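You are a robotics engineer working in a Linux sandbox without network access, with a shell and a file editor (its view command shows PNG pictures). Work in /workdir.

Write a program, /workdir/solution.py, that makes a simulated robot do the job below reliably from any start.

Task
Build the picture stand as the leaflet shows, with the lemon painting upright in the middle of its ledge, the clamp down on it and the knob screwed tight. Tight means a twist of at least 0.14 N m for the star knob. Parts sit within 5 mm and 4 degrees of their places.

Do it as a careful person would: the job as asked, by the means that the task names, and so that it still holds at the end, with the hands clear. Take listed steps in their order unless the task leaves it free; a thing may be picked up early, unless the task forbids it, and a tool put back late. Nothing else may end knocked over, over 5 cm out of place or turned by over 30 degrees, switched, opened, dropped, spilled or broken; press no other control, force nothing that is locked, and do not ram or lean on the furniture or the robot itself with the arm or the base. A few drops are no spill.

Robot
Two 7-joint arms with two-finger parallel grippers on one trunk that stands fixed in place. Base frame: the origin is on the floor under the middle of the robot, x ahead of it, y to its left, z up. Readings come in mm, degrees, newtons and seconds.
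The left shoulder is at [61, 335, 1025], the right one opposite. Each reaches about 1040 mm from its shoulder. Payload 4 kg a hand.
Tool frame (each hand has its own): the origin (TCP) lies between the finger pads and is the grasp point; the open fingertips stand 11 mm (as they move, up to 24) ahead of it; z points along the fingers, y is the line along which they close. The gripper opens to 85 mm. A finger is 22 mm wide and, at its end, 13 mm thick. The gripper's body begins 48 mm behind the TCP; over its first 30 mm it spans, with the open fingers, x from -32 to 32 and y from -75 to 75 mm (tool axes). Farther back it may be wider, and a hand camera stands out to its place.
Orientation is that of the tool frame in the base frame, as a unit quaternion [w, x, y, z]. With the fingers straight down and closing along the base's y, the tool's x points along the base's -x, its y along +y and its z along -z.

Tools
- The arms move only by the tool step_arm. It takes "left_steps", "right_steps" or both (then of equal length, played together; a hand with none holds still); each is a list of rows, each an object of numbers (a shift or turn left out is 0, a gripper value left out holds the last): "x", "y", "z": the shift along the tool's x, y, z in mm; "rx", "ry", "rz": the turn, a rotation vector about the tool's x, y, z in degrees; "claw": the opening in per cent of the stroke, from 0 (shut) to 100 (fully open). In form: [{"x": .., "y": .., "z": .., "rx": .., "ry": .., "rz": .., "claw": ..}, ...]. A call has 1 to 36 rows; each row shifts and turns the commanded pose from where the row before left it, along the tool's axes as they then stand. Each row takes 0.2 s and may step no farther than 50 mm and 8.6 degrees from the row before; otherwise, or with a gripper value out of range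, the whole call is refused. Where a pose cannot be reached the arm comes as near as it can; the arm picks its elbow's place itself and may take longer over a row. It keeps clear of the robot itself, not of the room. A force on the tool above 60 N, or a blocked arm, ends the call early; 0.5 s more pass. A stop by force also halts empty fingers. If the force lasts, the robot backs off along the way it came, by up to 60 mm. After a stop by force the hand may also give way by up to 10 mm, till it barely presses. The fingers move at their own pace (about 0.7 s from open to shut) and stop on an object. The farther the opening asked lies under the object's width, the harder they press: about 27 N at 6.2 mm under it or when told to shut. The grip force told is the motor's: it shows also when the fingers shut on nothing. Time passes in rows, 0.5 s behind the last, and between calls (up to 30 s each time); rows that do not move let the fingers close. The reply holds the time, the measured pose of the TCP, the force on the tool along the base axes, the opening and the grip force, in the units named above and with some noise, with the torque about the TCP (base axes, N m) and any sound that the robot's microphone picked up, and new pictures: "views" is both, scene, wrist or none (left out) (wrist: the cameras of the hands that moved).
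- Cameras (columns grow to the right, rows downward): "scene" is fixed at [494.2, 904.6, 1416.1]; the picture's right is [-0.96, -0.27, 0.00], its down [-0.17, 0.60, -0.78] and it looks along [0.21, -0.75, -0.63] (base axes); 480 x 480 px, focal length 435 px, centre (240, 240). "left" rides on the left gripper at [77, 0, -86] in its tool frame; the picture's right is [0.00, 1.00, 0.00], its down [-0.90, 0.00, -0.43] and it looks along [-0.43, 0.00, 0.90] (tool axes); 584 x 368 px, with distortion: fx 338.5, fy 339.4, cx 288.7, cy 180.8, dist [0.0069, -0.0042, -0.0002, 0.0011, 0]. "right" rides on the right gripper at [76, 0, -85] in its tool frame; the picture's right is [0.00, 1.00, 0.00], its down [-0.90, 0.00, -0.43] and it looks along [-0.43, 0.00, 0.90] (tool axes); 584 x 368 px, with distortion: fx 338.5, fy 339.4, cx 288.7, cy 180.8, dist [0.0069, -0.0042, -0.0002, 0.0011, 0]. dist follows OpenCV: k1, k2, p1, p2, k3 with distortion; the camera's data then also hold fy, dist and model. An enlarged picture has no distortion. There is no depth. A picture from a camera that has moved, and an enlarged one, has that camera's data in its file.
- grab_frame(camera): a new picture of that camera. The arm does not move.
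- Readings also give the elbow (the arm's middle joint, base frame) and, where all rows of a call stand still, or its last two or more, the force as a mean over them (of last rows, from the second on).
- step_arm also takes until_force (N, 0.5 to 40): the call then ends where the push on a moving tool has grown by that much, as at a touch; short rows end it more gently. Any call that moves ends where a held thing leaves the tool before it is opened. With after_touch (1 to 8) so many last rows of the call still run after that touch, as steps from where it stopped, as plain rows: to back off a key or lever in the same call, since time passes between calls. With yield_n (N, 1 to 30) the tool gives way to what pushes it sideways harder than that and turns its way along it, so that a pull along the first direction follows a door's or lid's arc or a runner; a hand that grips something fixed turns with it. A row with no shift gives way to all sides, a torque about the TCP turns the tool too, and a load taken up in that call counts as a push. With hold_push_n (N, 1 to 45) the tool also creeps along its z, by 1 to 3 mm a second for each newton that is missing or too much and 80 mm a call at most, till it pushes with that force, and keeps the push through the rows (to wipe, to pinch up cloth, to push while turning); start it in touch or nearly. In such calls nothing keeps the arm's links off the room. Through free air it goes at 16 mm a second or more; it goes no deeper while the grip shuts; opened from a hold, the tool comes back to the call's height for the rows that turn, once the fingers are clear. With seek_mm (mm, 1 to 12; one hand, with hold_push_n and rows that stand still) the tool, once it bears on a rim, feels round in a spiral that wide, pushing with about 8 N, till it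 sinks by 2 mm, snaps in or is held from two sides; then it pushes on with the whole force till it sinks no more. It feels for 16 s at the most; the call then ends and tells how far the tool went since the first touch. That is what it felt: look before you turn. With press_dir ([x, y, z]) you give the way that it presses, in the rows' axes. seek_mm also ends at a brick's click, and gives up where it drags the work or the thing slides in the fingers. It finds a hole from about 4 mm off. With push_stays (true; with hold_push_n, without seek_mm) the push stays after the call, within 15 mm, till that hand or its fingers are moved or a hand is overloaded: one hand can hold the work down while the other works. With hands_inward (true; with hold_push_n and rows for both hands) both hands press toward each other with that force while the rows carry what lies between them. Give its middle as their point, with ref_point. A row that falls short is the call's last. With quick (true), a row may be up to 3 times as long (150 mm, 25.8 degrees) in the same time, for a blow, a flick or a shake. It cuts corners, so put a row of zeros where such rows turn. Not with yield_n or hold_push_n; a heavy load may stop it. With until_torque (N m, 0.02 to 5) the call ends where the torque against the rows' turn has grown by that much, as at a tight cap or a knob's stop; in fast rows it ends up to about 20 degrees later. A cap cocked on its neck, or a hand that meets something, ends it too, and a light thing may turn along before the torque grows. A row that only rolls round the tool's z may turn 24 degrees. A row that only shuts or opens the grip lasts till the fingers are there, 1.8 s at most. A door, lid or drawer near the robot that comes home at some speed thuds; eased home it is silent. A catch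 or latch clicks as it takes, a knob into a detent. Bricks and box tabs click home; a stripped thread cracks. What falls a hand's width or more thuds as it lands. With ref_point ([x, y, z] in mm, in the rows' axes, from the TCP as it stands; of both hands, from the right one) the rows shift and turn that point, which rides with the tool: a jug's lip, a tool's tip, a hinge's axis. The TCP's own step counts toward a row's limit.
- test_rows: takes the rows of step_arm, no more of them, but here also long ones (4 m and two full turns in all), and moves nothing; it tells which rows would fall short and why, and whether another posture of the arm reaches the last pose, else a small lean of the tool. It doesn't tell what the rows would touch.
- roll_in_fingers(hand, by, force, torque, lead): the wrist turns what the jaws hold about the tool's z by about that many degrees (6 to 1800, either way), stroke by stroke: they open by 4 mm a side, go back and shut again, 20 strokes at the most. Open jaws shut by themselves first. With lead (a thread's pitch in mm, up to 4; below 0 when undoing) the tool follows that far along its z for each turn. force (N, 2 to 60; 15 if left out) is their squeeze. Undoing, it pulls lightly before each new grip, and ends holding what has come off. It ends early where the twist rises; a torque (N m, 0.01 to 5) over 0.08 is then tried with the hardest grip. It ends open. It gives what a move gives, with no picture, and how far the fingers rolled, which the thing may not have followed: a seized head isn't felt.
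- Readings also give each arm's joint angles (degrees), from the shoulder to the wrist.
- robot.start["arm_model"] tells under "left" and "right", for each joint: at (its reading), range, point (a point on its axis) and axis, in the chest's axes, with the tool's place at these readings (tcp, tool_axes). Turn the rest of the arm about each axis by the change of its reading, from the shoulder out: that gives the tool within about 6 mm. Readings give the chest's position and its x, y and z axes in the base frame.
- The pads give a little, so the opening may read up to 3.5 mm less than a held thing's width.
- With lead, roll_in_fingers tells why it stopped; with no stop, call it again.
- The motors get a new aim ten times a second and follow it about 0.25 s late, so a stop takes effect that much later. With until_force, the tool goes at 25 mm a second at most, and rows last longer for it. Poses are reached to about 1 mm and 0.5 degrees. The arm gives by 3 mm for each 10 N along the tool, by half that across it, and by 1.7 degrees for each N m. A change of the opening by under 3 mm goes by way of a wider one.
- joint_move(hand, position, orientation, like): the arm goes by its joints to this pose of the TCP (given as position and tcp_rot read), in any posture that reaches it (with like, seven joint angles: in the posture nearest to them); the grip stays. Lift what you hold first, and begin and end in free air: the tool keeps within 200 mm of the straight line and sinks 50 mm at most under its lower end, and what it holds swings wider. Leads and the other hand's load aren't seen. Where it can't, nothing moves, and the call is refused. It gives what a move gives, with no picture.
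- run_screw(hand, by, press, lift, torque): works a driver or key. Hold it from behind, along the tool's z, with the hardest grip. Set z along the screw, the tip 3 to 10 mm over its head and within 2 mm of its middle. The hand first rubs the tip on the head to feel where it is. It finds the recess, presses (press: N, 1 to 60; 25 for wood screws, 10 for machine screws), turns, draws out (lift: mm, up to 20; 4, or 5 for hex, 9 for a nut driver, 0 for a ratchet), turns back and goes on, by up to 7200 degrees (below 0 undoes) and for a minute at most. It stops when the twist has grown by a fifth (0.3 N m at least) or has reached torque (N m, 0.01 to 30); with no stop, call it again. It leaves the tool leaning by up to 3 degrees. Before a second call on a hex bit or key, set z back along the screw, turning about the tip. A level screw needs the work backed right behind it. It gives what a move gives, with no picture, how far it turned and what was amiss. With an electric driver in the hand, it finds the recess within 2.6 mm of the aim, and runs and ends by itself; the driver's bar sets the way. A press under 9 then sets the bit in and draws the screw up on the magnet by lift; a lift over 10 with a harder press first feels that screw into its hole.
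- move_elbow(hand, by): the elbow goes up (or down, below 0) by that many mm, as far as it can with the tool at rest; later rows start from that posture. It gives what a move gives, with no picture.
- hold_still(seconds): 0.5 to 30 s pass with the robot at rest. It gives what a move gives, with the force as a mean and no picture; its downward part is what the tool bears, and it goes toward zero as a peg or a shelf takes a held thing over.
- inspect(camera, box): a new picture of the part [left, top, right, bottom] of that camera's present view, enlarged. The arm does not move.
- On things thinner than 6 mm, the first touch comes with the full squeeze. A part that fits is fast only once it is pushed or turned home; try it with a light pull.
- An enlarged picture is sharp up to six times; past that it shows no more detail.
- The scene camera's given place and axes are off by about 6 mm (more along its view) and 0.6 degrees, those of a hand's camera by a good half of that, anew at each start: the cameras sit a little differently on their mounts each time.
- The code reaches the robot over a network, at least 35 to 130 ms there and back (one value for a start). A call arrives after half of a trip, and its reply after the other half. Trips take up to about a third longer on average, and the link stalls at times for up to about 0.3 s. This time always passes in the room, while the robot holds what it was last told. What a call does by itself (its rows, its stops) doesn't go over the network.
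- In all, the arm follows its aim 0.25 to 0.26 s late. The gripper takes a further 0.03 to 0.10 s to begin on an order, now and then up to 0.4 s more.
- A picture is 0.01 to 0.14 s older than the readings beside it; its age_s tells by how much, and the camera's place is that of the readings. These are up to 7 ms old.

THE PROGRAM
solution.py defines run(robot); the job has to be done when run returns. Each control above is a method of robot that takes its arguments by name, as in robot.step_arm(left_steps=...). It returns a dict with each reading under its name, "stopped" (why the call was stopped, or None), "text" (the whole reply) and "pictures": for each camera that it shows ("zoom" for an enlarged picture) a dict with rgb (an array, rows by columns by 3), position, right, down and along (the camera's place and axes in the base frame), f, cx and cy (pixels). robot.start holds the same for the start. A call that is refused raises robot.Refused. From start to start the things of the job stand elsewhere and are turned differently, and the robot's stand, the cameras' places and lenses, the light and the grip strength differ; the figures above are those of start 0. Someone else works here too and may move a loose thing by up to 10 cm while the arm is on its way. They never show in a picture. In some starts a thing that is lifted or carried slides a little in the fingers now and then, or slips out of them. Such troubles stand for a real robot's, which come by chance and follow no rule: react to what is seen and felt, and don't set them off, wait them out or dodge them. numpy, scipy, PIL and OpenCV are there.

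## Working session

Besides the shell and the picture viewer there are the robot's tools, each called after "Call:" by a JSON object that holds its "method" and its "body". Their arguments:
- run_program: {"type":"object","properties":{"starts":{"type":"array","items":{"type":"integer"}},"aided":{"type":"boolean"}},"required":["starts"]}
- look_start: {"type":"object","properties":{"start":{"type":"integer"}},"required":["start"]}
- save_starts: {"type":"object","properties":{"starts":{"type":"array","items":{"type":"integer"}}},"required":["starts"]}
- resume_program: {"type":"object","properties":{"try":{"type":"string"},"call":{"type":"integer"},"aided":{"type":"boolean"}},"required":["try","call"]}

Start 0 reads:
t: 0.0
left_position: [439.5, 135.3, 1105.4]
left_tcp_rot: [0.0, 0.0, 1.0, 0.0]
left_ft_force: [1.0, -0.4, 0.7]
left_ft_torque: [0.0, 0.03, -0.01]
left_finger_gap: 84.9
left_gripper_force: 0.0
left_joint angles: [6.9, 17.9, -29.0, 76.5, 8.6, 87.8, 145.0]
left_elbow: [188.4, 320.0, 1425.9]
right_position: [429.0, -165.3, 1073.9]
right_tcp_rot: [0.0, 0.0, 1.0, 0.0]
right_ft_force: [-0.5, -0.4, 0.6]
right_ft_torque: [0.0, -0.01, 0.0]
right_finger_gap: 85.0
right_gripper_force: 0.1
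right_joint angles: [-8.6, 17.9, -44.6, 85.4, 12.6, 81.8, 143.5]
right_elbow: [183.7, -356.3, 1428.8]
chest position: [0.2, -0.0, 1024.8]
chest axes: [[1.0, 0.0, 0.0], [0.0, 1.0, 0.0], [0.0, 0.0, 1.0]]
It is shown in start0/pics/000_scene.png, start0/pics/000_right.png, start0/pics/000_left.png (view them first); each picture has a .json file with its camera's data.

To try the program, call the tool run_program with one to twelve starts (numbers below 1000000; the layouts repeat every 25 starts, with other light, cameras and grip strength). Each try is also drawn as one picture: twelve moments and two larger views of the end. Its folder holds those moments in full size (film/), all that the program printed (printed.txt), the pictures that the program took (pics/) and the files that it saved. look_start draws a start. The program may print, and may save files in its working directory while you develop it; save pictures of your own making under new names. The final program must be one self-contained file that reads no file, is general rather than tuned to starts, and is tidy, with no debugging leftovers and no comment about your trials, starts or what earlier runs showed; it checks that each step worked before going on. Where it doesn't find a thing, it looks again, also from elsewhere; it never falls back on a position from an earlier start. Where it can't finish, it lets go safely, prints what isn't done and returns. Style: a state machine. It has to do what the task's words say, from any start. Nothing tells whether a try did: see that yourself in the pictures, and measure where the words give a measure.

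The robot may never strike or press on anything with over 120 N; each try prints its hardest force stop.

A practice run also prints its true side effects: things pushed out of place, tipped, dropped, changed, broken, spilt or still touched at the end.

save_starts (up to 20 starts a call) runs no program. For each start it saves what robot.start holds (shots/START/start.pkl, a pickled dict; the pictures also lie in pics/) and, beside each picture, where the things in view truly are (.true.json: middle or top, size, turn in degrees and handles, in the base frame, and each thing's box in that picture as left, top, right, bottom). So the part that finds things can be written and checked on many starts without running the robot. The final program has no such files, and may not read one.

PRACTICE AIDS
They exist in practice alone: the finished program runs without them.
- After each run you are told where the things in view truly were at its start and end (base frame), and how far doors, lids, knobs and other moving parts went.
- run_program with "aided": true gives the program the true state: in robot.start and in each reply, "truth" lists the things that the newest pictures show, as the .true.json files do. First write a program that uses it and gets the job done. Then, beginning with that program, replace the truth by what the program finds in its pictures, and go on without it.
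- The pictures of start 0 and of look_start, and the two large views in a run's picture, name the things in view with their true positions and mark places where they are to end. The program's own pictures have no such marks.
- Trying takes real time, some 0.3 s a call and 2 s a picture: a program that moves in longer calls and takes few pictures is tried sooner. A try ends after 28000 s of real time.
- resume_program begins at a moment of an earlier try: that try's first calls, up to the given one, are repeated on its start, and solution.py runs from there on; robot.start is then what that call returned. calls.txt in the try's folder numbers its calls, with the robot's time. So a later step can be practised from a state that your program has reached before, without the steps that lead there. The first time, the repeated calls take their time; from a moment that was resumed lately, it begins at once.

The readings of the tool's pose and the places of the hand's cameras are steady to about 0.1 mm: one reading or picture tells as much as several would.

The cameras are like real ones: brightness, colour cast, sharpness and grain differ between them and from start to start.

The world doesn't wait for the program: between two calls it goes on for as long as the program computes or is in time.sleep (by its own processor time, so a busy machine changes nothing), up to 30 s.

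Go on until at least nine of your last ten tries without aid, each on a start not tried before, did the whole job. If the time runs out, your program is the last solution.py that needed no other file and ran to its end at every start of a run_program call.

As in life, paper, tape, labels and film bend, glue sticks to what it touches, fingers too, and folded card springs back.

```bash
cd /workdir; ls -laR . | head -50; cat start0/pics/*.json; nproc; free -g; python3 -V
```

```text
.:
total 16
drwxr-xr-x  4 agent agent 4096 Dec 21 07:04 .
drwxr-xr-x 22 root  root  4096 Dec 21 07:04 ..
drwxr-xr-x  2 agent agent 4096 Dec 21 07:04 pics
drwxr-xr-x  3 agent agent 4096 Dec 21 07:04 start0

./pics:
total 8
drwxr-xr-x 2 agent agent 4096 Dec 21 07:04 .
drwxr-xr-x 4 agent agent 4096 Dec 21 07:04 ..

./start0:
total 12
drwxr-xr-x 3 agent agent 4096 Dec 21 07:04 .
drwxr-xr-x 4 agent agent 4096 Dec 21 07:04 ..
drwxr-xr-x 2 agent agent 4096 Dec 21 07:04 pics

./start0/pics:
total 904
drwxr-xr-x 2 agent agent   4096 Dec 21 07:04 .
drwxr-xr-x 3 agent agent   4096 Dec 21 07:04 ..
-rw-r--r-- 1 agent agent    274 Jan  1  1970 000_left.json
-rw-r--r-- 1 agent agent 280167 Jan  1  1970 000_left.png
-rw-r--r-- 1 agent agent    269 Jan  1  1970 000_right.json
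-rw-r--r-- 1 agent agent 268219 Jan  1  1970 000_right.png
-rw-r--r-- 1 agent agent    195 Jan  1  1970 000_scene.json
-rw-r--r-- 1 agent agent 348686 Jan  1  1970 000_scene.png
{"position": [362.3, 135.7, 1190.6], "right": [0.0003, 1.0, -0.0003], "down": [0.9026, -0.0001, 0.4305], "along": [0.4305, -0.0004, -0.9026], "f": 338.5, "cx": 288.7, "cy": 180.8, "fy": 339.4, "dist": [0.0069, -0.0042, -0.0002, 0.0011, 0], "model": "radial", "age_s": 0.039}{"position": [353.6, -164.6, 1157.9], "right": [0.0001, 1.0, -0.0], "down": [0.9024, -0.0, 0.4308], "along": [0.4308, -0.0001, -0.9024], "f": 338.5, "cx": 288.7, "cy": 180.8, "fy": 339.4, "dist": [0.0069, -0.0042, -0.0002, 0.0011, 0], "model": "radial", "age_s": 0.036}{"position": [494.2, 904.6, 1416.1], "right": [-0.9632, -0.2687, 0.0], "down": [-0.1682, 0.6027, -0.78], "along": [0.2096, -0.7513, -0.6257], "f": 435.3, "cx": 240.0, "cy": 240.0, "age_s": 0.047}2
               total        used        free      shared  buff/cache   available
Mem:               3           0           3           0           0           3
Swap:              0           0           0
Python 3.13.15
```

View /workdir/start0/pics/000_scene.png

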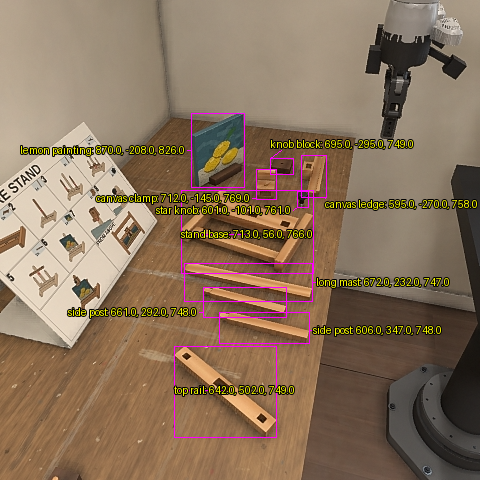

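View /workdir/start0/pics/000_right.png

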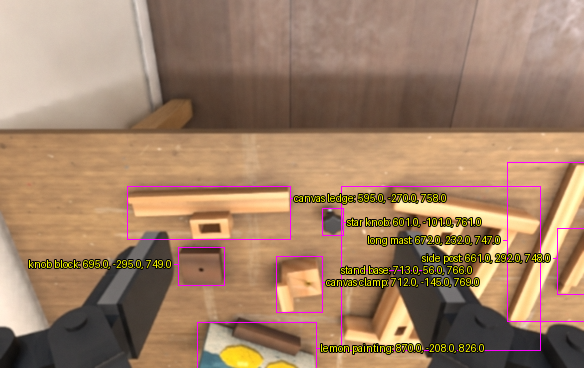

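View /workdir/start0/pics/000_left.png

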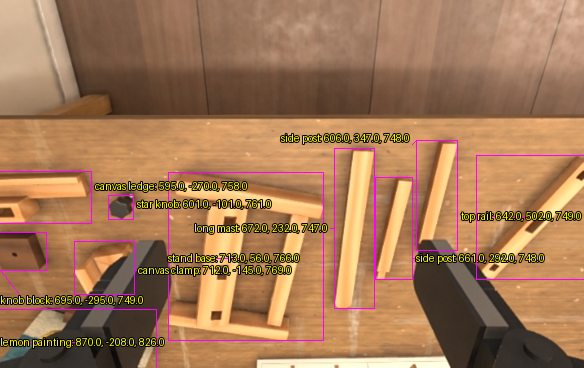

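Call:
{"method": "save_starts", "body": {"starts": [0,1,2,3,4,5,6,7,8,9,10,11]}}

```text
shots/0: start.pkl, pics/000_scene.true.json, pics/000_right.true.json, pics/000_left.true.json
shots/1: start.pkl, pics/000_scene.true.json, pics/000_right.true.json, pics/000_left.true.json
shots/2: start.pkl, pics/000_scene.true.json, pics/000_right.true.json, pics/000_left.true.json
shots/3: start.pkl, pics/000_scene.true.json, pics/000_right.true.json, pics/000_left.true.json
shots/4: start.pkl, pics/000_scene.true.json, pics/000_right.true.json, pics/000_left.true.json
shots/5: start.pkl, pics/000_scene.true.json, pics/000_right.true.json, pics/000_left.true.json
shots/6: start.pkl, pics/000_scene.true.json, pics/000_right.true.json, pics/000_left.true.json
shots/7: start.pkl, pics/000_scene.true.json, pics/000_right.true.json, pics/000_left.true.json
shots/8: start.pkl, pics/000_scene.true.json, pics/000_right.true.json, pics/000_left.true.json
shots/9: start.pkl, pics/000_scene.true.json, pics/000_right.true.json, pics/000_left.true.json
shots/10: start.pkl, pics/000_scene.true.json, pics/000_right.true.json, pics/000_left.true.json
shots/11: start.pkl, pics/000_scene.true.json, pics/000_right.true.json, pics/000_left.true.json
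```

```bash
cd /workdir; cat > solution.py <<'E'
import numpy as np, pickle
from PIL import Image
def run(robot):
    s=robot.start
    for k,v in s.items():
        if k!='pictures': print(k, v)
    print([m for m in dir(robot)])
    for i,b in enumerate([[0,110,170,280],[0,200,170,370],[170,100,340,270],[170,180,330,340],[160,300,320,460]]):
        r=robot.inspect(camera='scene',box=b)
        print({k:(v if k!='pictures' else {c:{a:(x.shape if a=='rgb' else x) for a,x in p.items()} for c,p in v.items()}) for k,v in r.items()})
E
```

```text
(no output)
```

Call:
{"method": "run_program", "body": {"starts": [0], "aided": true}}

```text
start 0: the program ran to its end; ended at 0 s after 5 calls; force stops 0; side effects: none; picture: runs/002_start0/film.png
truly, at the start (base frame, mm): stand base middle [713.0, 56.0, 766.0], turned -11.0 degrees; long mast middle [672.0, 232.0, 747.0], turned -92.0 degrees; side post middle [661.0, 292.0, 748.0], turned -95.0 degrees; side post middle [606.0, 347.0, 748.0], turned -92.0 degrees; canvas ledge middle [595.0, -270.0, 758.0], turned -88.0 degrees; top rail middle [642.0, 502.0, 749.0], turned -27.0 degrees; lemon painting middle [870.0, -208.0, 826.0], turned -115.0 degrees; canvas clamp middle [712.0, -145.0, 769.0], turned 10.0 degrees; star knob middle [601.0, -101.0, 761.0], turned 94.0 degrees; knob block middle [695.0, -295.0, 749.0], turned -90.0 degrees
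truly, at the end (base frame, mm): stand base middle [713.0, 56.0, 766.0], turned -11.0 degrees; long mast middle [672.0, 232.0, 747.0], turned -92.0 degrees; side post middle [661.0, 292.0, 748.0], turned -95.0 degrees; side post middle [606.0, 347.0, 748.0], turned -92.0 degrees; canvas ledge middle [595.0, -270.0, 758.0], turned -88.0 degrees; top rail middle [642.0, 502.0, 749.0], turned -27.0 degrees; lemon painting middle [870.0, -208.0, 826.0], turned -115.0 degrees; canvas clamp middle [712.0, -145.0, 769.0], turned 10.0 degrees; star knob middle [601.0, -101.0, 761.0], turned 94.0 degrees; knob block middle [695.0, -295.0, 749.0], turned -90.0 degrees
0, -145.0, 769.0], 'size': [50.0, 62.0, 59.0], 'yaw': 10.0, 'tilt': 0, 'foot_top_z': [740.0, 799.0]}, {'name': 'star knob', 'centre': [601.0, -101.0, 761.0], 'size': [27.0, 30.0, 43.0], 'yaw': 94.0, 'tilt': 0, 'foot_top_z': [740.0, 783.0]}, {'name': 'knob block', 'centre': [695.0, -295.0, 749.0], 'size': [60.0, 60.0, 19.0], 'yaw': -90.0, 'tilt': 0, 'foot_top_z': [740.0, 759.0]}], 'pictures': {'zoom': {'position': array([ 494.2,  904.6, 1416.1]), 'right': array([-0.9632, -0.2687,  0.    ]), 'down': array([-0.1682,  0.6027, -0.78  ]), 'along': array([ 0.2096, -0.7513, -0.6257]), 'f': 1306.0, 'cx': 210.0, 'cy': 180.0, 'age_s': 0.031, 'rgb': (480, 480, 3)}}}
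{'stopped': None, 'text': '3.00 times; it has an f, cx and cy of its own', '3.00 times; it has an f, cx and cy of its own': '', 'truth': [{'name': 'stand base', 'centre': [713.0, 56.0, 766.0], 'size': [272.0, 205.0, 52.0], 'yaw': -11.0, 'tilt': 0, 'foot_top_z': [740.0, 792.0]}, {'name': 'long mast', 'centre': [672.0, 232.0, 747.0], 'size': [28.0, 14.0, 290.0], 'yaw': -92.0, 'tilt': 90, 'foot_top_z': [740.0, 754.0]}, {'name': 'side post', 'centre': [661.0, 292.0, 748.0], 'size': [20.0, 16.0, 181.0], 'yaw': -95.0, 'tilt': 90, 'foot_top_z': [740.0, 756.0]}, {'name': 'side post', 'centre': [606.0, 347.0, 748.0], 'size': [20.0, 16.0, 181.0], 'yaw': -92.0, 'tilt': 90, 'foot_top_z': [740.0, 756.0]}, {'name': 'canvas ledge', 'centre': [595.0, -270.0, 758.0], 'size': [220.0, 61.0, 36.0], 'yaw': -88.0, 'tilt': 0, 'foot_top_z': [740.0, 776.0]}, {'name': 'top rail', 'centre': [642.0, 502.0, 749.0], 'size': [220.0, 28.0, 18.0], 'yaw': -27.0, 'tilt': 0, 'foot_top_z': [740.0, 758.0]}, {'name': 'lemon painting', 'centre': [870.0, -208.0, 826.0], 'size': [200.0, 17.0, 160.0], 'yaw': -115.0, 'tilt': 0, 'foot_top_z': [746.0, 906.0]}, {'name': 'canvas clamp', 'centre': [712.0, -145.0, 769.0], 'size': [50.0, 62.0, 59.0], 'yaw': 10.0, 'tilt': 0, 'foot_top_z': [740.0, 799.0]}, {'name': 'star knob', 'centre': [601.0, -101.0, 761.0], 'size': [27.0, 30.0, 43.0], 'yaw': 94.0, 'tilt': 0, 'foot_top_z': [740.0, 783.0]}, {'name': 'knob block', 'centre': [695.0, -295.0, 749.0], 'size': [60.0, 60.0, 19.0], 'yaw': -90.0, 'tilt': 0, 'foot_top_z': [740.0, 759.0]}], 'pictures': {'zoom': {'position': array([ 494.2,  904.6, 1416.1]), 'right': array([-0.9632, -0.2687,  0.    ]), 'down': array([-0.1682,  0.6027, -0.78  ]), 'along': array([ 0.2096, -0.7513, -0.6257]), 'f': 1306.0, 'cx': 240.0, 'cy': -180.0, 'age_s':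 0.045, 'rgb': (480, 480, 3)}}}
```

```bash
cd /workdir; ls -R runs/002_start0; head -c 7000 runs/002_start0/printed.txt; echo; cat shots/0/pics/000_scene.true.json
```

```text
runs/002_start0:
calls.txt
film
film.png
pics
printed.txt
solution.py

runs/002_start0/film:
00_0s.png
01_0s.png
02_0s.png
03_0s.png
04_0s.png
05_0s.png
06_0s.png
07_0s.png
08_0s.png
09_0s.png
10_0s.png
11_0s.png

runs/002_start0/pics:
000_left.json
000_left.png
000_right.json
000_right.png
000_scene.json
000_scene.png
001_zoom.json
001_zoom.png
002_zoom.json
002_zoom.png
003_zoom.json
003_zoom.png
004_zoom.json
004_zoom.png
005_zoom.json
005_zoom.png
stopped None
text t: 0.0
left_position: [439.5, 135.3, 1105.4]
left_tcp_rot: [0.0, 0.0, 1.0, 0.0]
left_ft_force: [1.0, -0.4, 0.7]
left_ft_torque: [0.0, 0.03, -0.01]
left_finger_gap: 84.9
left_gripper_force: 0.0
left_joint angles: [6.9, 17.9, -29.0, 76.5, 8.6, 87.8, 145.0]
left_elbow: [188.4, 320.0, 1425.9]
right_position: [429.0, -165.3, 1073.9]
right_tcp_rot: [0.0, 0.0, 1.0, 0.0]
right_ft_force: [-0.5, -0.4, 0.6]
right_ft_torque: [0.0, -0.01, 0.0]
right_finger_gap: 85.0
right_gripper_force: 0.1
right_joint angles: [-8.6, 17.9, -44.6, 85.4, 12.6, 81.8, 143.5]
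right_elbow: [183.7, -356.3, 1428.8]
chest position: [0.2, -0.0, 1024.8]
chest axes: [[1.0, 0.0, 0.0], [0.0, 1.0, 0.0], [0.0, 0.0, 1.0]]
t 0.0
left_position [439.5, 135.3, 1105.4]
left_tcp_rot [0.0, 0.0, 1.0, 0.0]
left_ft_force [1.0, -0.4, 0.7]
left_ft_torque [0.0, 0.03, -0.01]
left_finger_gap 84.9
left_gripper_force 0.0
left_joint angles [6.9, 17.9, -29.0, 76.5, 8.6, 87.8, 145.0]
left_elbow [188.4, 320.0, 1425.9]
right_position [429.0, -165.3, 1073.9]
right_tcp_rot [0.0, 0.0, 1.0, 0.0]
right_ft_force [-0.5, -0.4, 0.6]
right_ft_torque [0.0, -0.01, 0.0]
right_finger_gap 85.0
right_gripper_force 0.1
right_joint angles [-8.6, 17.9, -44.6, 85.4, 12.6, 81.8, 143.5]
right_elbow [183.7, -356.3, 1428.8]
chest position [0.2, -0.0, 1024.8]
chest axes [[1.0, 0.0, 0.0], [0.0, 1.0, 0.0], [0.0, 0.0, 1.0]]
truth [{'name': 'stand base', 'centre': [713.0, 56.0, 766.0], 'size': [272.0, 205.0, 52.0], 'yaw': -11.0, 'tilt': 0, 'foot_top_z': [740.0, 792.0]}, {'name': 'long mast', 'centre': [672.0, 232.0, 747.0], 'size': [28.0, 14.0, 290.0], 'yaw': -92.0, 'tilt': 90, 'foot_top_z': [740.0, 754.0]}, {'name': 'side post', 'centre': [661.0, 292.0, 748.0], 'size': [20.0, 16.0, 181.0], 'yaw': -95.0, 'tilt': 90, 'foot_top_z': [740.0, 756.0]}, {'name': 'side post', 'centre': [606.0, 347.0, 748.0], 'size': [20.0, 16.0, 181.0], 'yaw': -92.0, 'tilt': 90, 'foot_top_z': [740.0, 756.0]}, {'name': 'canvas ledge', 'centre': [595.0, -270.0, 758.0], 'size': [220.0, 61.0, 36.0], 'yaw': -88.0, 'tilt': 0, 'foot_top_z': [740.0, 776.0]}, {'name': 'top rail', 'centre': [642.0, 502.0, 749.0], 'size': [220.0, 28.0, 18.0], 'yaw': -27.0, 'tilt': 0, 'foot_top_z': [740.0, 758.0]}, {'name': 'lemon painting', 'centre': [870.0, -208.0, 826.0], 'size': [200.0, 17.0, 160.0], 'yaw': -115.0, 'tilt': 0, 'foot_top_z': [746.0, 906.0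]}, {'name': 'canvas clamp', 'centre': [712.0, -145.0, 769.0], 'size': [50.0, 62.0, 59.0], 'yaw': 10.0, 'tilt': 0, 'foot_top_z': [740.0, 799.0]}, {'name': 'star knob', 'centre': [601.0, -101.0, 761.0], 'size': [27.0, 30.0, 43.0], 'yaw': 94.0, 'tilt': 0, 'foot_top_z': [740.0, 783.0]}, {'name': 'knob block', 'centre': [695.0, -295.0, 749.0], 'size': [60.0, 60.0, 19.0], 'yaw': -90.0, 'tilt': 0, 'foot_top_z': [740.0, 759.0]}]
arm_model {'left': {'at': [6.86, 17.87, -29.02, 76.5, 8.57, 87.77, 144.97], 'range': [[-175.0, 175.0], [-126.0, 126.0], [-175.0, 175.0], [2.0, 145.0], [-175.0, 175.0], [-117.0, 117.0], [-175.0, 175.0]], 'point': [[60.0, 330.0, -128.4], [60.6, 335.3, 0.0], [125.5, 334.0, 200.2], [186.0, 321.1, 401.4], [353.0, 196.3, 394.3], [439.6, 135.4, 390.1], [439.5, 135.3, 222.7]], 'axis': [[0.0, 0.0, -1.0], [0.1194, 0.9928, 0.0], [0.3047, -0.0367, 0.9517], [0.5628, 0.8131, -0.1489], [0.8183, -0.5735, -0.0389], [0.574, 0.8189, 0.0], [0.0, 0.0, -1.0]], 'slides': [False, False, False, False, False, False, False], 'tcp': [439.5, 135.3, 80.6], 'tool_axes': [[-1.0, 0.0, 0.0], [0.0, 1.0, 0.0], [0.0, 0.0, -1.0]]}, 'right': {'at': [-8.55, 17.88, -44.61, 85.42, 12.58, 81.83, 143.54], 'range': [[-175.0, 175.0], [-126.0, 126.0], [-175.0, 175.0], [2.0, 145.0], [-175.0, 175.0], [-117.0, 117.0], [-175.0, 175.0]], 'point': [[60.0, -330.0, -128.4], [59.2, -335.3, 0.0], [122.1, -351.2, 200.2], [182.5, -355.7, 401.8], [344.9, -228.0, 373.6], [429.1, -165.5, 358.6], [429.0, -165.4, 191.1]], 'axis': [[0.0, 0.0, 1.0], [0.1487, 0.9889, 0.0], [-0.3036, 0.0457, -0.9517], [-0.5551, 0.8034, 0.2156], [-0.7962, -0.5882, 0.1419], [-0.5942, 0.8043, 0.0001], [-0.0001, -0.0003, 1.0]], 'slides': [False, False, False, False, False, False, False], 'tcp': [429.0, -165.3, 49.1], 'tool_axes': [[-1.0, 0.0001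, -0.0001], [0.0001, 1.0, 0.0003], [0.0001, 0.0003, -1.0]]}}
['Refused', '__class__', '__delattr__', '__dict__', '__dir__', '__doc__', '__eq__', '__firstlineno__', '__format__', '__ge__', '__getattr__', '__getattribute__', '__getstate__', '__gt__', '__hash__', '__init__', '__init_subclass__', '__le__', '__lt__', '__module__', '__ne__', '__new__', '__reduce__', '__reduce_ex__', '__repr__', '__setattr__', '__sizeof__', '__static_attributes__', '__str__', '__subclasshook__', '__weakref__', '_answer', '_n', 'start']
{'stopped': None, 'text': '2.82 times; it has an f, cx and cy of its own', '2.82 times; it has an f, cx and cy of its own': '', 'truth': [{'name': 'stand base', 'centre': [713.0, 56.0, 766.0], 'size': [272.0, 205.0, 52.0], 'yaw': -11.0, 'tilt': 0, 'foot_top_z': [740.0, 792.0]}, {'name': 'long mast', 'centre': [672.0, 232.0, 747.0], 'size': [28.0, 14.0, 290.0], 'yaw': -92.0, 'tilt': 90, 'foot_top_z': [740.0, 754.0]}, {'name': 'side post', 'centre': [661.0, 292.0, 748.0], 'size': [20.0, 16.0, 181.0], 'yaw': -95.0, 'tilt': 90, 'foot_top_z': [740.0, 756.0]}, {'name': 'side post', 'centre': [606.0, 347.0, 748.0], 'size': [20.0, 16.0, 181.0], 'yaw': -92.0, 'tilt': 90, 'foot_top_z': [740.0, 756.0]}, {'name': 'canvas ledge', 'centre': [595.0, -270.0, 758.0], 'size': [220.0, 61.0, 36.0], 'yaw': -88.0, 'tilt': 0, 'foot_top_z': [740.0, 776.0]}, {'name': 'top rail', 'centre': [642.0, 502.0, 749.0], 'size': [220.0, 28.0, 18.0], 'yaw': -27.0, 'tilt': 0, 'foot_top_z': [740.0, 758.0]}, {'name': 'lemon painting', 'centre': [870.0, -208.0, 826.0], 'size': [200.0, 17.0, 160.0], 'yaw': -115.0, 'tilt': 0, 'foot_top_z': [746.0, 906.0]}, {'name': 'canvas clamp', 'centre': [712.0, -145.0, 769.0], 'size': [50.0, 62.0, 59.0], 'yaw': 10.0, 'tilt': 0, 'foot_top_z': [740.0, 799.0]}, {'name':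 'star knob', 'centre': [601.0, -101.0, 761.0], 'size': [27.0, 30.0, 43.0], 'yaw': 94.0, 'tilt': 0, 'foot_top_z': [740.0, 783.0]}, {'name': 'knob block', 'centre': [695.0, -295.0, 749.0], 'size': [60.0, 60.0, 19.0], 'yaw': -90.0, 'tilt': 0, 'foot_top_z': [740.0, 759.0]}], 'pictures': {'zoom': {'position': array([ 494.2,  904.6, 1416.1]), 'right': array([-0.9632, -0.2687,  0.    ]), 'down': array([-0.1682,  0.6027, -0.78  ]), 'along': array([ 0.2096, -0.7513, -0.6257]), 'f': 1229.1, 'cx': 677.6, 'cy': 367.1, 'age_s': 0.047, 'rgb': (480, 480, 3)}}}
{'stopped': None, 'text': '2.82 times; it has an f, cx and cy of its own', '2.82 times; it has an f, cx and cy of its own': '', 'truth': [{'name': 'stand base', 'centre': [713.0, 56.0, 766.0], 'size': [272.0, 205.0, 52.0], 'yaw': -11.0, 'tilt': 0, 'foot_top_z': [740.0, 792.0]}, {'name': 'long mast', 'centre': [672.0, 232.0, 747.0], 'size': [28.0, 14.0, 290.0], 'yaw': -92.0, 'tilt': 90, 'foot_top_z': [740.0, 754.0]}, {'name': 'side post', 'centre': [661.0, 292.0, 748.0],
{"time_s": 0.0, "things": [{"name": "stand base", "centre": [713.0, 56.0, 766.0], "size": [272.0, 205.0, 52.0], "yaw": -11.0, "tilt": 0, "foot_top_z": [740.0, 792.0], "box": [181, 190, 313, 273]}, {"name": "long mast", "centre": [672.0, 232.0, 747.0], "size": [28.0, 14.0, 290.0], "yaw": -92.0, "tilt": 90, "foot_top_z": [740.0, 754.0], "box": [184, 263, 312, 301]}, {"name": "side post", "centre": [661.0, 292.0, 748.0], "size": [20.0, 16.0, 181.0], "yaw": -95.0, "tilt": 90, "foot_top_z": [740.0, 756.0], "box": [203, 287, 286, 317]}, {"name": "side post", "centre": [606.0, 347.0, 748.0], "size": [20.0, 16.0, 181.0], "yaw": -92.0, "tilt": 90, "foot_top_z": [740.0, 756.0], "box": [219, 312, 309, 343]}, {"name": "canvas ledge", "centre": [595.0, -270.0, 758.0], "size":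 [220.0, 61.0, 36.0], "yaw": -88.0, "tilt": 0, "foot_top_z": [740.0, 776.0], "box": [301, 155, 326, 197]}, {"name": "top rail", "centre": [642.0, 502.0, 749.0], "size": [220.0, 28.0, 18.0], "yaw": -27.0, "tilt": 0, "foot_top_z": [740.0, 758.0], "box": [174, 346, 276, 437]}, {"name": "lemon painting", "centre": [870.0, -208.0, 826.0], "size": [200.0, 17.0, 160.0], "yaw": -115.0, "tilt": 0, "foot_top_z": [746.0, 906.0], "box": [191, 113, 244, 187]}, {"name": "canvas clamp", "centre": [712.0, -145.0, 769.0], "size": [50.0, 62.0, 59.0], "yaw": 10.0, "tilt": 0, "foot_top_z": [740.0, 799.0], "box": [256, 169, 276, 199]}, {"name": "star knob", "centre": [601.0, -101.0, 761.0], "size": [27.0, 30.0, 43.0], "yaw": 94.0, "tilt": 0, "foot_top_z": [740.0, 783.0], "box": [297, 191, 308, 207]}, {"name": "knob block", "centre": [695.0, -295.0, 749.0], "size": [60.0, 60.0, 19.0], "yaw": -90.0, "tilt": 0, "foot_top_z": [740.0, 759.0], "box": [270, 158, 293, 174]}]}
```

```bash
cd /workdir; cat > mont.py <<'E'
import sys
from PIL import Image, ImageDraw
def mont(files,out,cols=2,scale=1.0):
    ims=[Image.open(f).convert('RGB') for f in files]
    ims=[i.resize((int(i.width*scale),int(i.height*scale)),Image.LANCZOS) for i in ims]
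    w=max(i.width for i in ims);h=max(i.height for i in ims)
    rows=(len(ims)+cols-1)//cols
    M=Image.new('RGB',(w*cols,h*rows))
    for k,i in enumerate(ims):
        ImageDraw.Draw(i).text((3,3),'/'.join(files[k].split('/')[-3::2]),fill=(255,255,0))
        M.paste(i,((k%cols)*w,(k//cols)*h))
    M.save(out)
if __name__=='__main__':
    mont(sys.argv[4:],sys.argv[1],int(sys.argv[2]),float(sys.argv[3]))
E
python3 mont.py /tmp/m.png 3 1.2 runs/002_start0/pics/00[1-5]_zoom.png;  python3 mont.py /tmp/m2.png 4 1 shots/{0..11}/pics/000_scene.png
```

```text
(no output)
```

View /tmp/m.png

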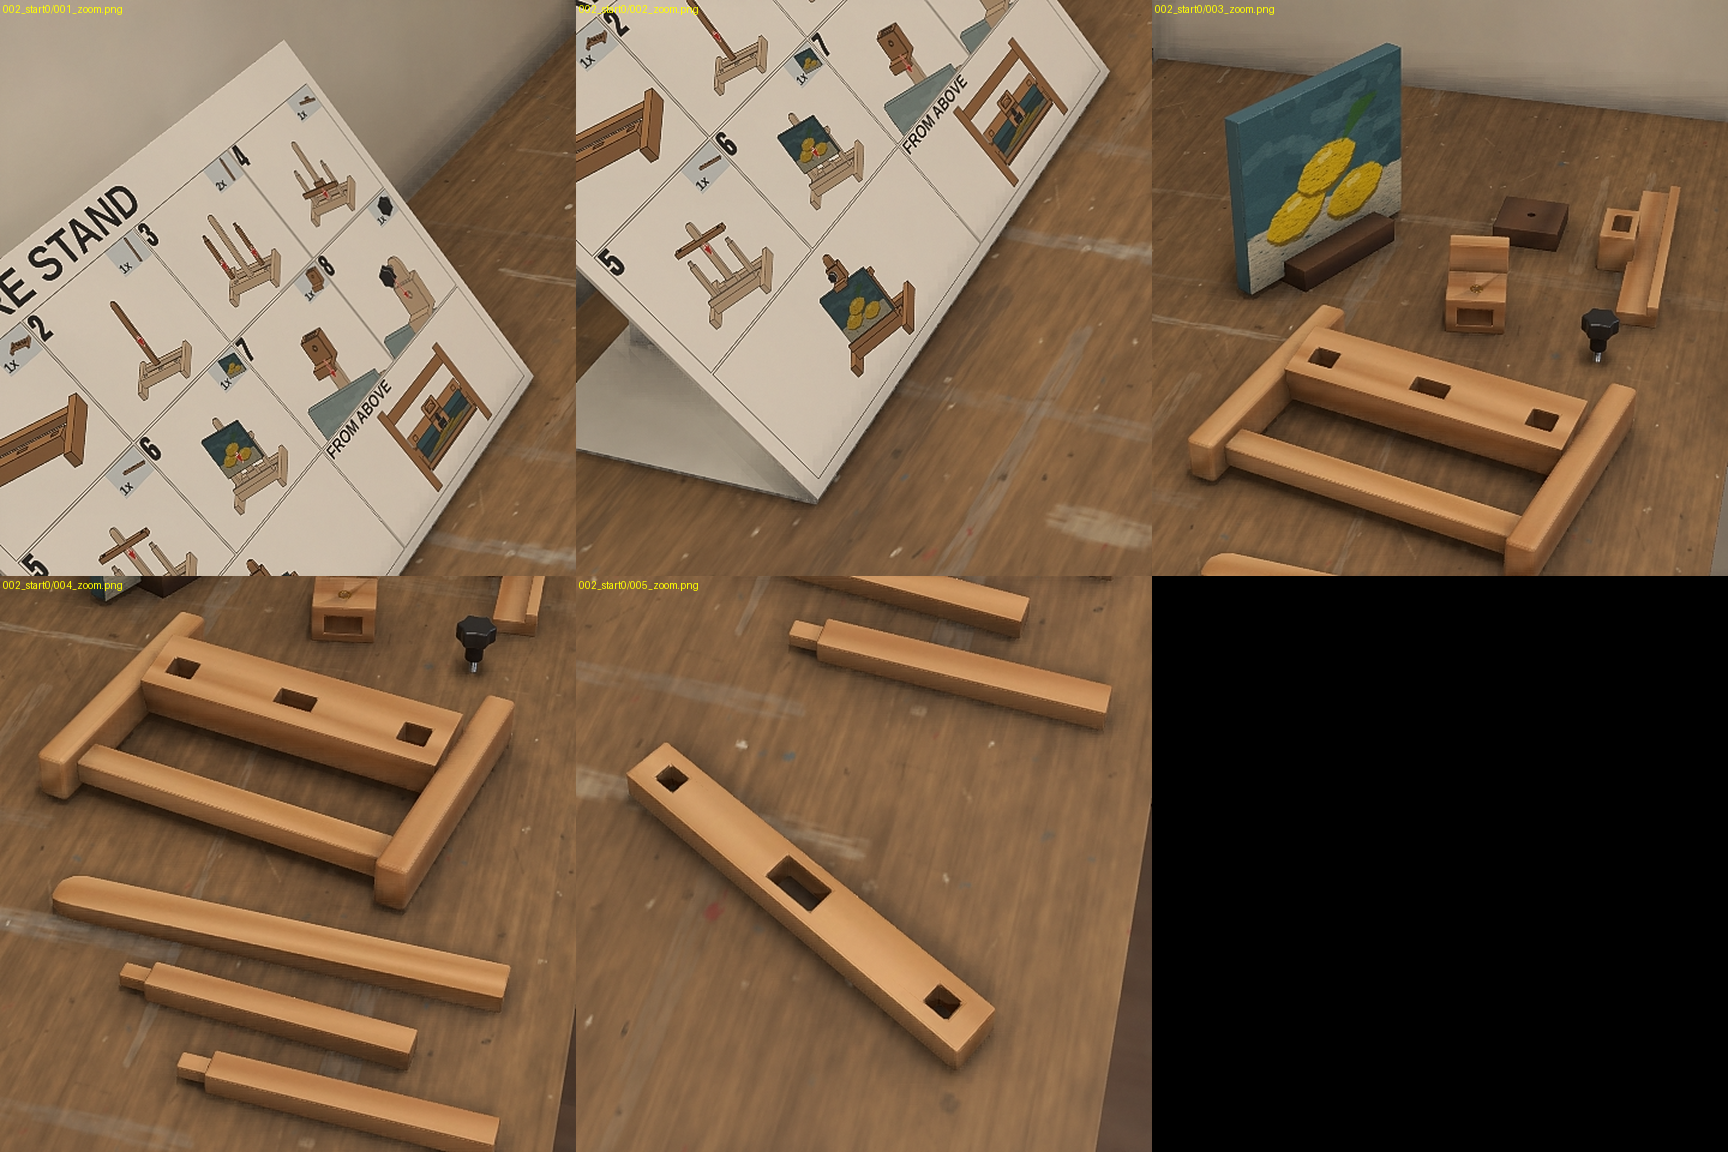

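View /tmp/m2.png

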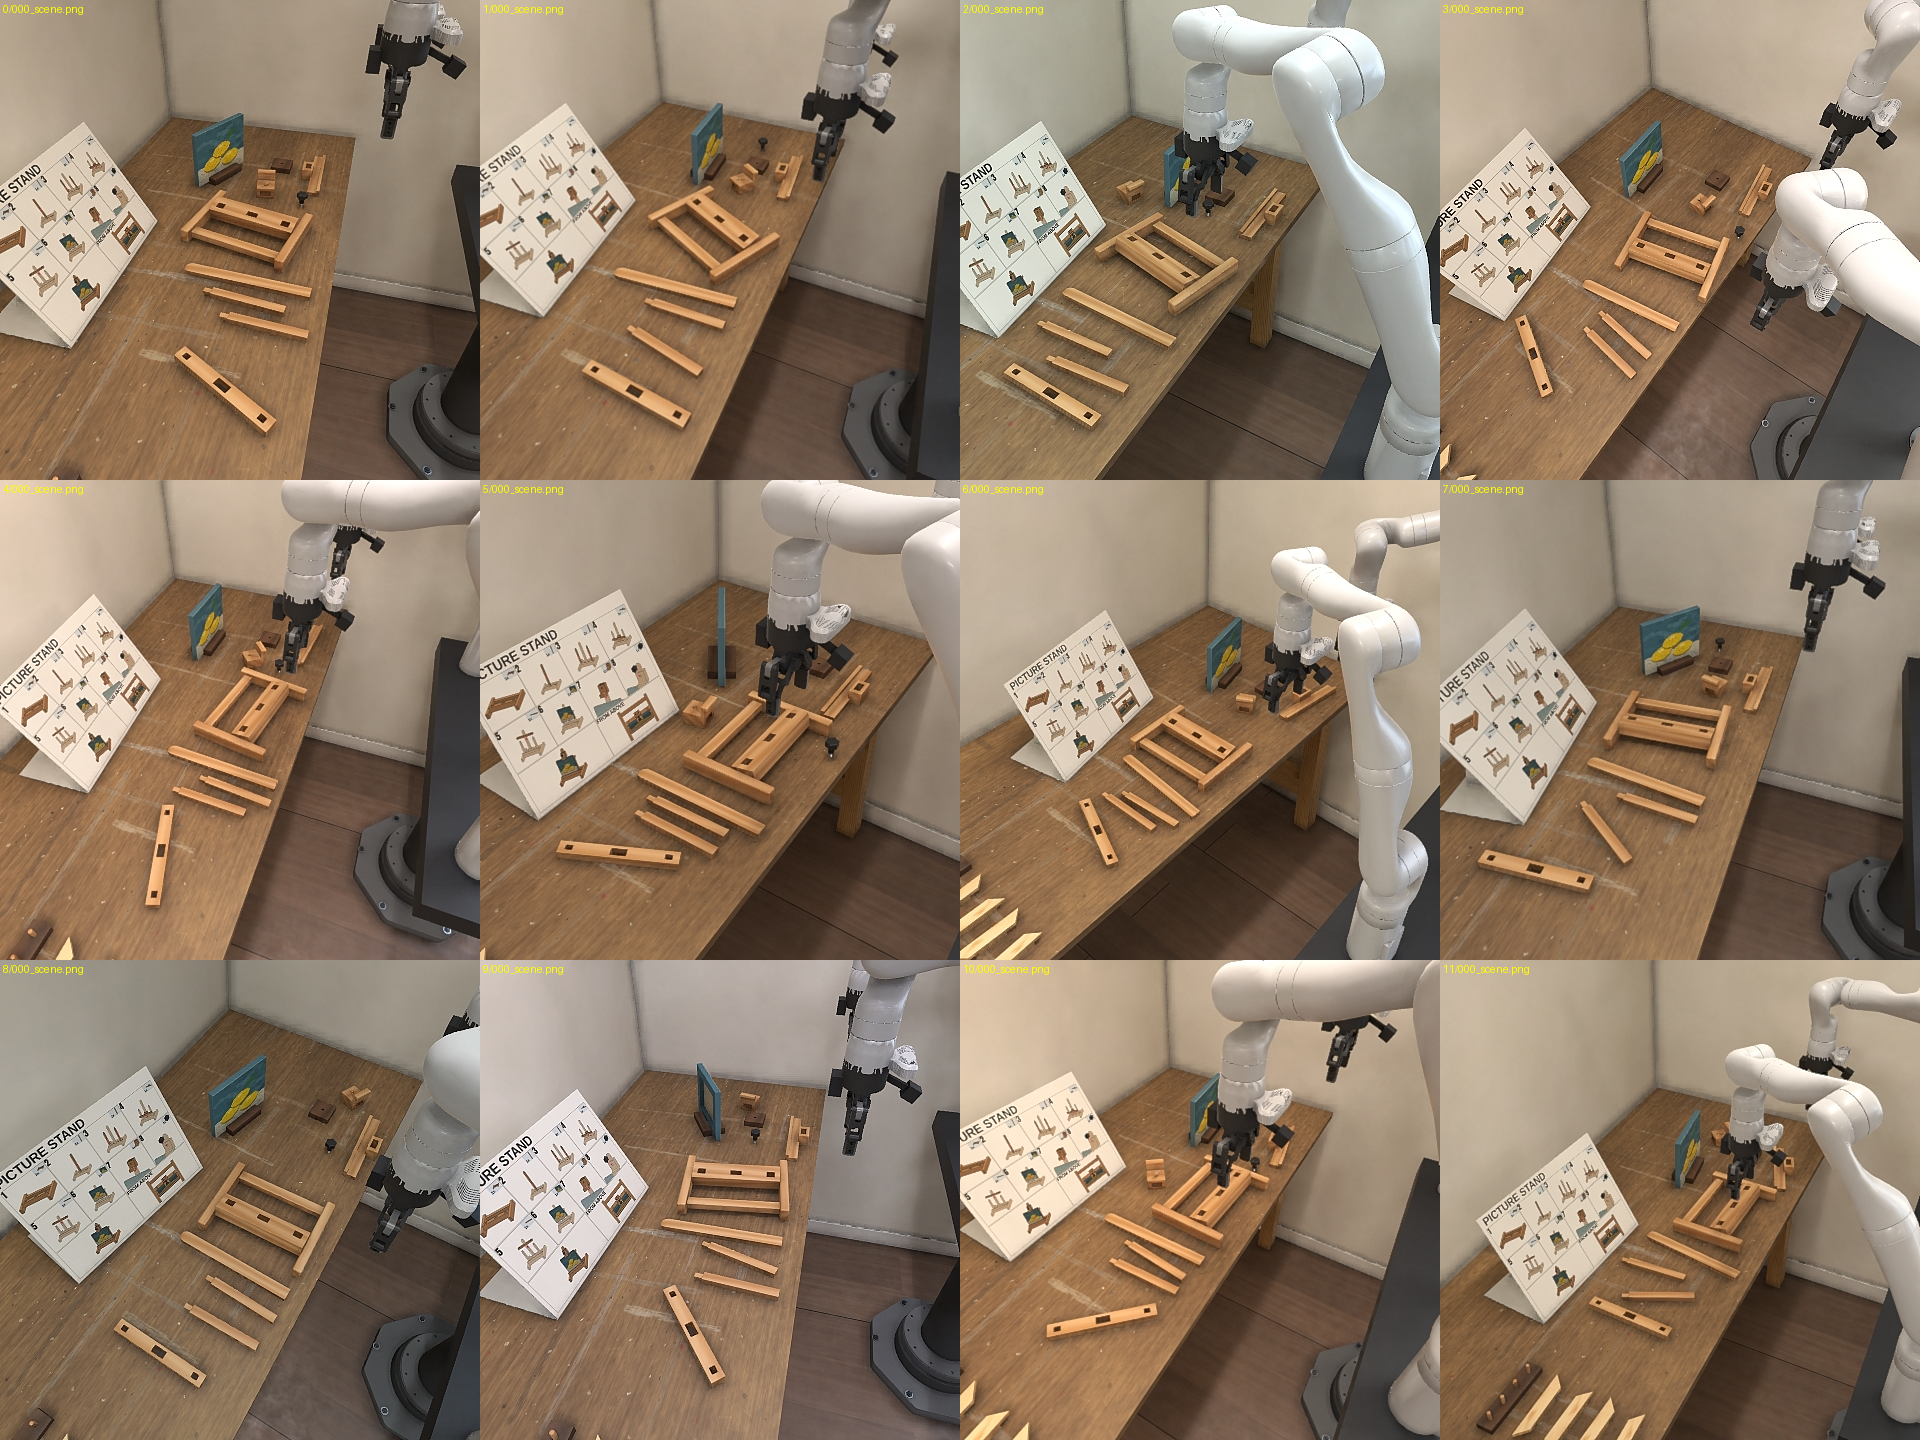

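```bash
cd /workdir; cat > tab.py <<'E'
import json,glob,pickle,numpy as np
for s in range(12):
    T={}
    for c in ['scene','left','right']:
        for t in json.load(open(f'shots/{s}/pics/000_{c}.true.json'))['things']:
            T[(t['name'],tuple(t['centre']))]=t
    st=pickle.load(open(f'shots/{s}/start.pkl','rb'))
    print('---',s,st['chest position'],st['left_position'],st['right_position'],st['pictures']['scene']['position'])
    print('; '.join(f"{t['name'].split()[-1]} {[int(x) for x in t['centre']]} {t['yaw']:.0f}" + (f" t{t['tilt']}" if t['tilt'] not in (0,90) else '') for t in sorted(T.values(),key=lambda t:t['name'])))
    if s<3: print([(t['name'],t['size']) for t in T.values()])
E
python3 tab.py; python3 -c "
import scipy,cv2,numpy;print(scipy.__version__,cv2.__version__,numpy.__version__)"; pip list 2>/dev/null; which gcc g++ cc
```

```text
--- 0 [0.2, -0.0, 1024.8] [439.5, 135.3, 1105.4] [429.0, -165.3, 1073.9] [ 494.2  904.6 1416.1]
clamp [712, -145, 769] 10; ledge [595, -270, 758] -88; block [695, -295, 749] -90; painting [870, -208, 826] -115; mast [672, 232, 747] -92; post [661, 292, 748] -95; post [606, 347, 748] -92; base [713, 56, 766] -11; knob [601, -101, 761] 94; rail [642, 502, 749] -27
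[('stand base', [272.0, 205.0, 52.0]), ('long mast', [28.0, 14.0, 290.0]), ('side post', [20.0, 16.0, 181.0]), ('side post', [20.0, 16.0, 181.0]), ('canvas ledge', [220.0, 61.0, 36.0]), ('top rail', [220.0, 28.0, 18.0]), ('lemon painting', [200.0, 17.0, 160.0]), ('canvas clamp', [50.0, 62.0, 59.0]), ('star knob', [27.0, 30.0, 43.0]), ('knob block', [60.0, 60.0, 19.0])]
--- 1 [-0.1, 0.1, 1024.8] [444.1, 118.7, 1037.8] [477.7, -259.3, 1007.9] [ 348.2  820.2 1471. ]
clamp [695, -134, 769] -34; ledge [596, -228, 758] -84; block [695, -245, 749] -90; painting [828, -186, 826] -87; mast [695, 286, 747] -85; rest [828, -186, 751] -87; post [640, 341, 748] -88; post [637, 435, 748] -101; base [690, 91, 766] -26; knob [713, -346, 761] 102; rail [638, 534, 749] -4
[('stand base', [272.0, 205.0, 52.0]), ('long mast', [28.0, 14.0, 290.0]), ('side post', [20.0, 16.0, 181.0]), ('side post', [20.0, 16.0, 181.0]), ('canvas ledge', [220.0, 61.0, 36.0]), ('top rail', [220.0, 28.0, 18.0]), ('lemon painting', [200.0, 17.0, 160.0]), ('canvas clamp', [50.0, 62.0, 59.0]), ('star knob', [27.0, 30.0, 43.0]), ('knob block', [60.0, 60.0, 19.0]), ('painting rest', [120.0, 70.0, 22.0])]
--- 2 [-0.0, -0.2, 1024.8] [522.4, 149.5, 1035.5] [433.3, -153.0, 1071.7] [  76.8  955.4 1671.8]
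clamp [903, -125, 769] -107; ledge [545, -230, 758] 91; block [695, -245, 749] -90; painting [795, -235, 826] -88; mast [671, 261, 747] -92; post [708, 357, 748] -88; post [629, 416, 748] -86; base [672, 65, 766] 166; knob [685, -161, 761] -3; rail [653, 488, 749] -3
[('stand base', [272.0, 205.0, 52.0]), ('long mast', [28.0, 14.0, 290.0]), ('side post', [20.0, 16.0, 181.0]), ('side post', [20.0, 16.0, 181.0]), ('canvas ledge', [220.0, 61.0, 36.0]), ('top rail', [220.0, 28.0, 18.0]), ('lemon painting', [200.0, 17.0, 160.0]), ('canvas clamp', [50.0, 62.0, 59.0]), ('star knob', [27.0, 30.0, 43.0]), ('knob block', [60.0, 60.0, 19.0])]
--- 3 [0.0, 0.2, 1024.8] [373.4, 47.0, 1032.7] [427.0, -336.5, 1073.3] [ 334.2  399.6 1708.3]
clamp [724, -273, 769] -95; ledge [607, -433, 758] 99; painting [952, -272, 826] -85; mast [702, 117, 747] -82; post [660, 188, 748] -96; post [662, 245, 748] -97; base [693, -74, 766] -167; knob [575, -243, 761] -48; rail [808, 357, 749] 154
--- 4 [0.1, 0.1, 1024.9] [514.0, 176.1, 1040.4] [502.9, -205.1, 1022.2] [ 379.6  849.8 1562.7]
clamp [708, -125, 769] -50; ledge [581, -263, 758] -94; block [695, -245, 749] -90; painting [880, -168, 826] -92; mast [649, 295, 747] -93; post [592, 350, 748] -94; post [638, 396, 748] -91; base [636, 96, 766] -99; knob [621, -104, 761] 137; rail [680, 544, 749] -71
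--- 5 [0.0, 0.1, 1024.6] [517.3, 167.1, 1040.6] [417.4, -193.5, 1089.4] [ 134.4  927.7 1655.8]
clamp [822, -14, 769] -82; ledge [575, -283, 758] 91; painting [907, -229, 826] -57; mast [676, 203, 747] -90; post [670, 248, 748] -89; post [663, 293, 748] -90; base [657, 0, 766] -90; knob [523, -64, 761] 6; rail [712, 391, 749] -154
--- 6 [-0.0, 0.1, 1024.6] [438.0, 140.3, 1089.7] [488.6, -237.9, 1002.7] [-175.  1129.6 1967.7]
clamp [743, -130, 769] -154; ledge [627, -272, 758] -97; block [745, -245, 749] -90; painting [897, -216, 826] -78; mast [711, 275, 747] -97; post [670, 354, 748] -87; post [703, 394, 748] -90; base [738, 118, 766] 0; knob [723, -349, 761] 115; rail [708, 488, 749] -24
--- 7 [-0.1, -0.1, 1024.6] [431.4, 159.2, 1082.4] [438.7, -137.4, 1045.6] [ 396.2  934.6 1472.3]
clamp [675, -68, 769] 164; ledge [572, -116, 758] -90; block [695, -195, 749] -90; painting [840, -158, 826] -123; mast [719, 322, 747] -95; post [662, 382, 748] -92; post [736, 471, 748] -122; base [727, 139, 766] -175; knob [727, -292, 761] 158; rail [808, 595, 749] 6
--- 8 [0.0, 0.0, 1024.8] [419.4, 188.2, 1092.9] [422.5, -181.6, 1083.3] [ 450.5  593.  1688.4]
clamp [635, -382, 769] -116; ledge [533, -236, 758] 94; block [695, -295, 749] -90; painting [894, -154, 826] -103; mast [672, 244, 747] -91; post [615, 306, 748] -92; post [620, 380, 748] -89; base [661, 98, 766] -178; knob [619, -176, 761] 124; rail [698, 492, 749] 179
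--- 9 [0.1, -0.1, 1024.8] [489.9, 235.3, 1029.4] [494.6, -225.6, 1018.4] [ 568.7  946.9 1464.9]
clamp [779, -335, 769] 171; ledge [598, -170, 758] 93; block [745, -245, 749] -90; painting [883, -190, 826] -59; mast [731, 273, 747] -89; post [674, 339, 748] -104; post [662, 412, 748] -92; base [732, 110, 766] 9; knob [722, -127, 761] -115; rail [720, 538, 749] -48
--- 10 [-0.2, 0.0, 1024.9] [498.9, 215.4, 1023.4] [429.8, -163.6, 1083.1] [ 258.6  774.5 1501.5]
clamp [806, 63, 769] 39; ledge [573, -278, 758] -79; block [695, -295, 749] -90; painting [811, -231, 826] -85; mast [690, 250, 747] -90; post [646, 303, 748] -96; post [640, 353, 748] -88; base [628, 52, 766] -92; knob [588, -129, 761] 154; rail [641, 487, 749] -136
--- 11 [-0.2, -0.1, 1024.8] [531.6, 112.2, 1025.0] [505.7, -370.9, 1012.1] [ 109.8 1287.7 1955.9]
clamp [813, -440, 769] -46; ledge [573, -370, 758] 111; block [695, -395, 749] -90; painting [841, -236, 826] -82; mast [664, 112, 747] -99; rest [841, -236, 751] -82; post [729, 207, 748] -87; post [672, 287, 748] -65; base [649, -91, 766] -92; knob [688, -313, 761] 151; rail [700, 379, 749] -2
1.16.1 4.12.0 2.3.5which: no gcc in (/usr/local/sbin:/usr/local/bin:/usr/sbin:/usr/bin:/sbin:/bin)
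which: no g++ in (/usr/local/sbin:/usr/local/bin:/usr/sbin:/usr/bin:/sbin:/bin)
which: no cc in (/usr/local/sbin:/usr/local/bin:/usr/sbin:/usr/bin:/sbin:/bin)
```

```bash
cd /workdir; mkdir -p dev; cat > dev/lib0.py <<'E'
import numpy as np, pickle
from scipy.spatial.transform import Rotation as Rot
def q2R(q): return Rot.from_quat([q[1],q[2],q[3],q[0]]).as_matrix()
def R2q(R):
    q=Rot.from_matrix(R).as_quat(); return [float(q[3]),float(q[0]),float(q[1]),float(q[2])]
def rv(v): return Rot.from_rotvec(np.radians(v)).as_matrix()
def Rz(a): return rv([0,0,a])
def Ry(a): return rv([0,a,0])
def Rx(a): return rv([a,0,0])
DOWN=np.diag([-1.,1,-1])
class B:
    def __init__(s,robot):
        s.r=robot; s.last=robot.start
    def pose(s,h): return np.array(s.last[h+'_position']),q2R(s.last[h+'_tcp_rot'])
    def rows(s,h,p,R,step=40,ang=8,claw=None):
        p0,R0=s.pose(h); p=np.array(p,float)
        w=np.degrees(Rot.from_matrix(R0.T@R).as_rotvec())
        n=int(max(1,np.ceil(np.linalg.norm(p-p0)/step),np.ceil(np.linalg.norm(w)/ang)))
        rows=[]
        for i in range(n):
            Ri=R0@rv(w*i/n); d=Ri.T@(p-p0)/n
            r=dict(x=float(d[0]),y=float(d[1]),z=float(d[2]),rx=float(w[0]/n),ry=float(w[1]/n),rz=float(w[2]/n))
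            if claw is not None: r['claw']=claw
            rows.append(r)
        return rows
    def move(s,h,p,R,step=40,ang=8,claw=None,**k):
        rows=s.rows(h,p,R,step,ang,claw)
        for i in range(0,len(rows),36):
            s.last=s.r.step_arm(**{h+'_steps':rows[i:i+36]},**k)
        q,Q=s.pose(h)
        print('move',h,np.round(p,1),'err',np.round(q-p,1),np.round(np.degrees(Rot.from_matrix(R.T@Q).as_rotvec()),2),s.last['stopped'],s.last[h+'_joint angles'],s.last[h+'_ft_force'])
        return s.last
    def look(s,h,target,dist,az,el,flip=False,**k):
        # camera looks at target from direction; az: heading of view, el: degrees below horizontal
        R=Rz(az)@Ry(-(90-el)+25.5)@DOWN
        if flip:
            a=R@np.array([-0.4305,0,0.9026]); R=rv(a*180)@R
        a=R@np.array([-0.4305,0,0.9026])
        c=np.array(target)-a*dist
        p=c-R@np.array([77,0,-86.])
        return s.move(h,p,R,**k)
E
cat dev/lib0.py > solution.py; cat >> solution.py <<'E'
def run(robot):
    b=B(robot)
    b.look('left',[1020,290,880],430,0,35)
    print(b.last['text'])
    r=robot.grab_frame(camera='left')
    print(r['text'], {k:v for k,v in r['pictures']['left'].items() if k!='rgb'})
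    for box in [[130,40,300,210],[280,40,450,210],[130,170,300,340],[280,170,450,340]]:
        r=robot.inspect(camera='left',box=box)
        print(r['text'], {k:(v if k!='rgb' else v.shape) for k,v in r['pictures']['zoom'].items()})
    print(robot.test_rows(left_steps=[dict(z=100),dict(z=600)]))
E
```

```text
(no output)
```

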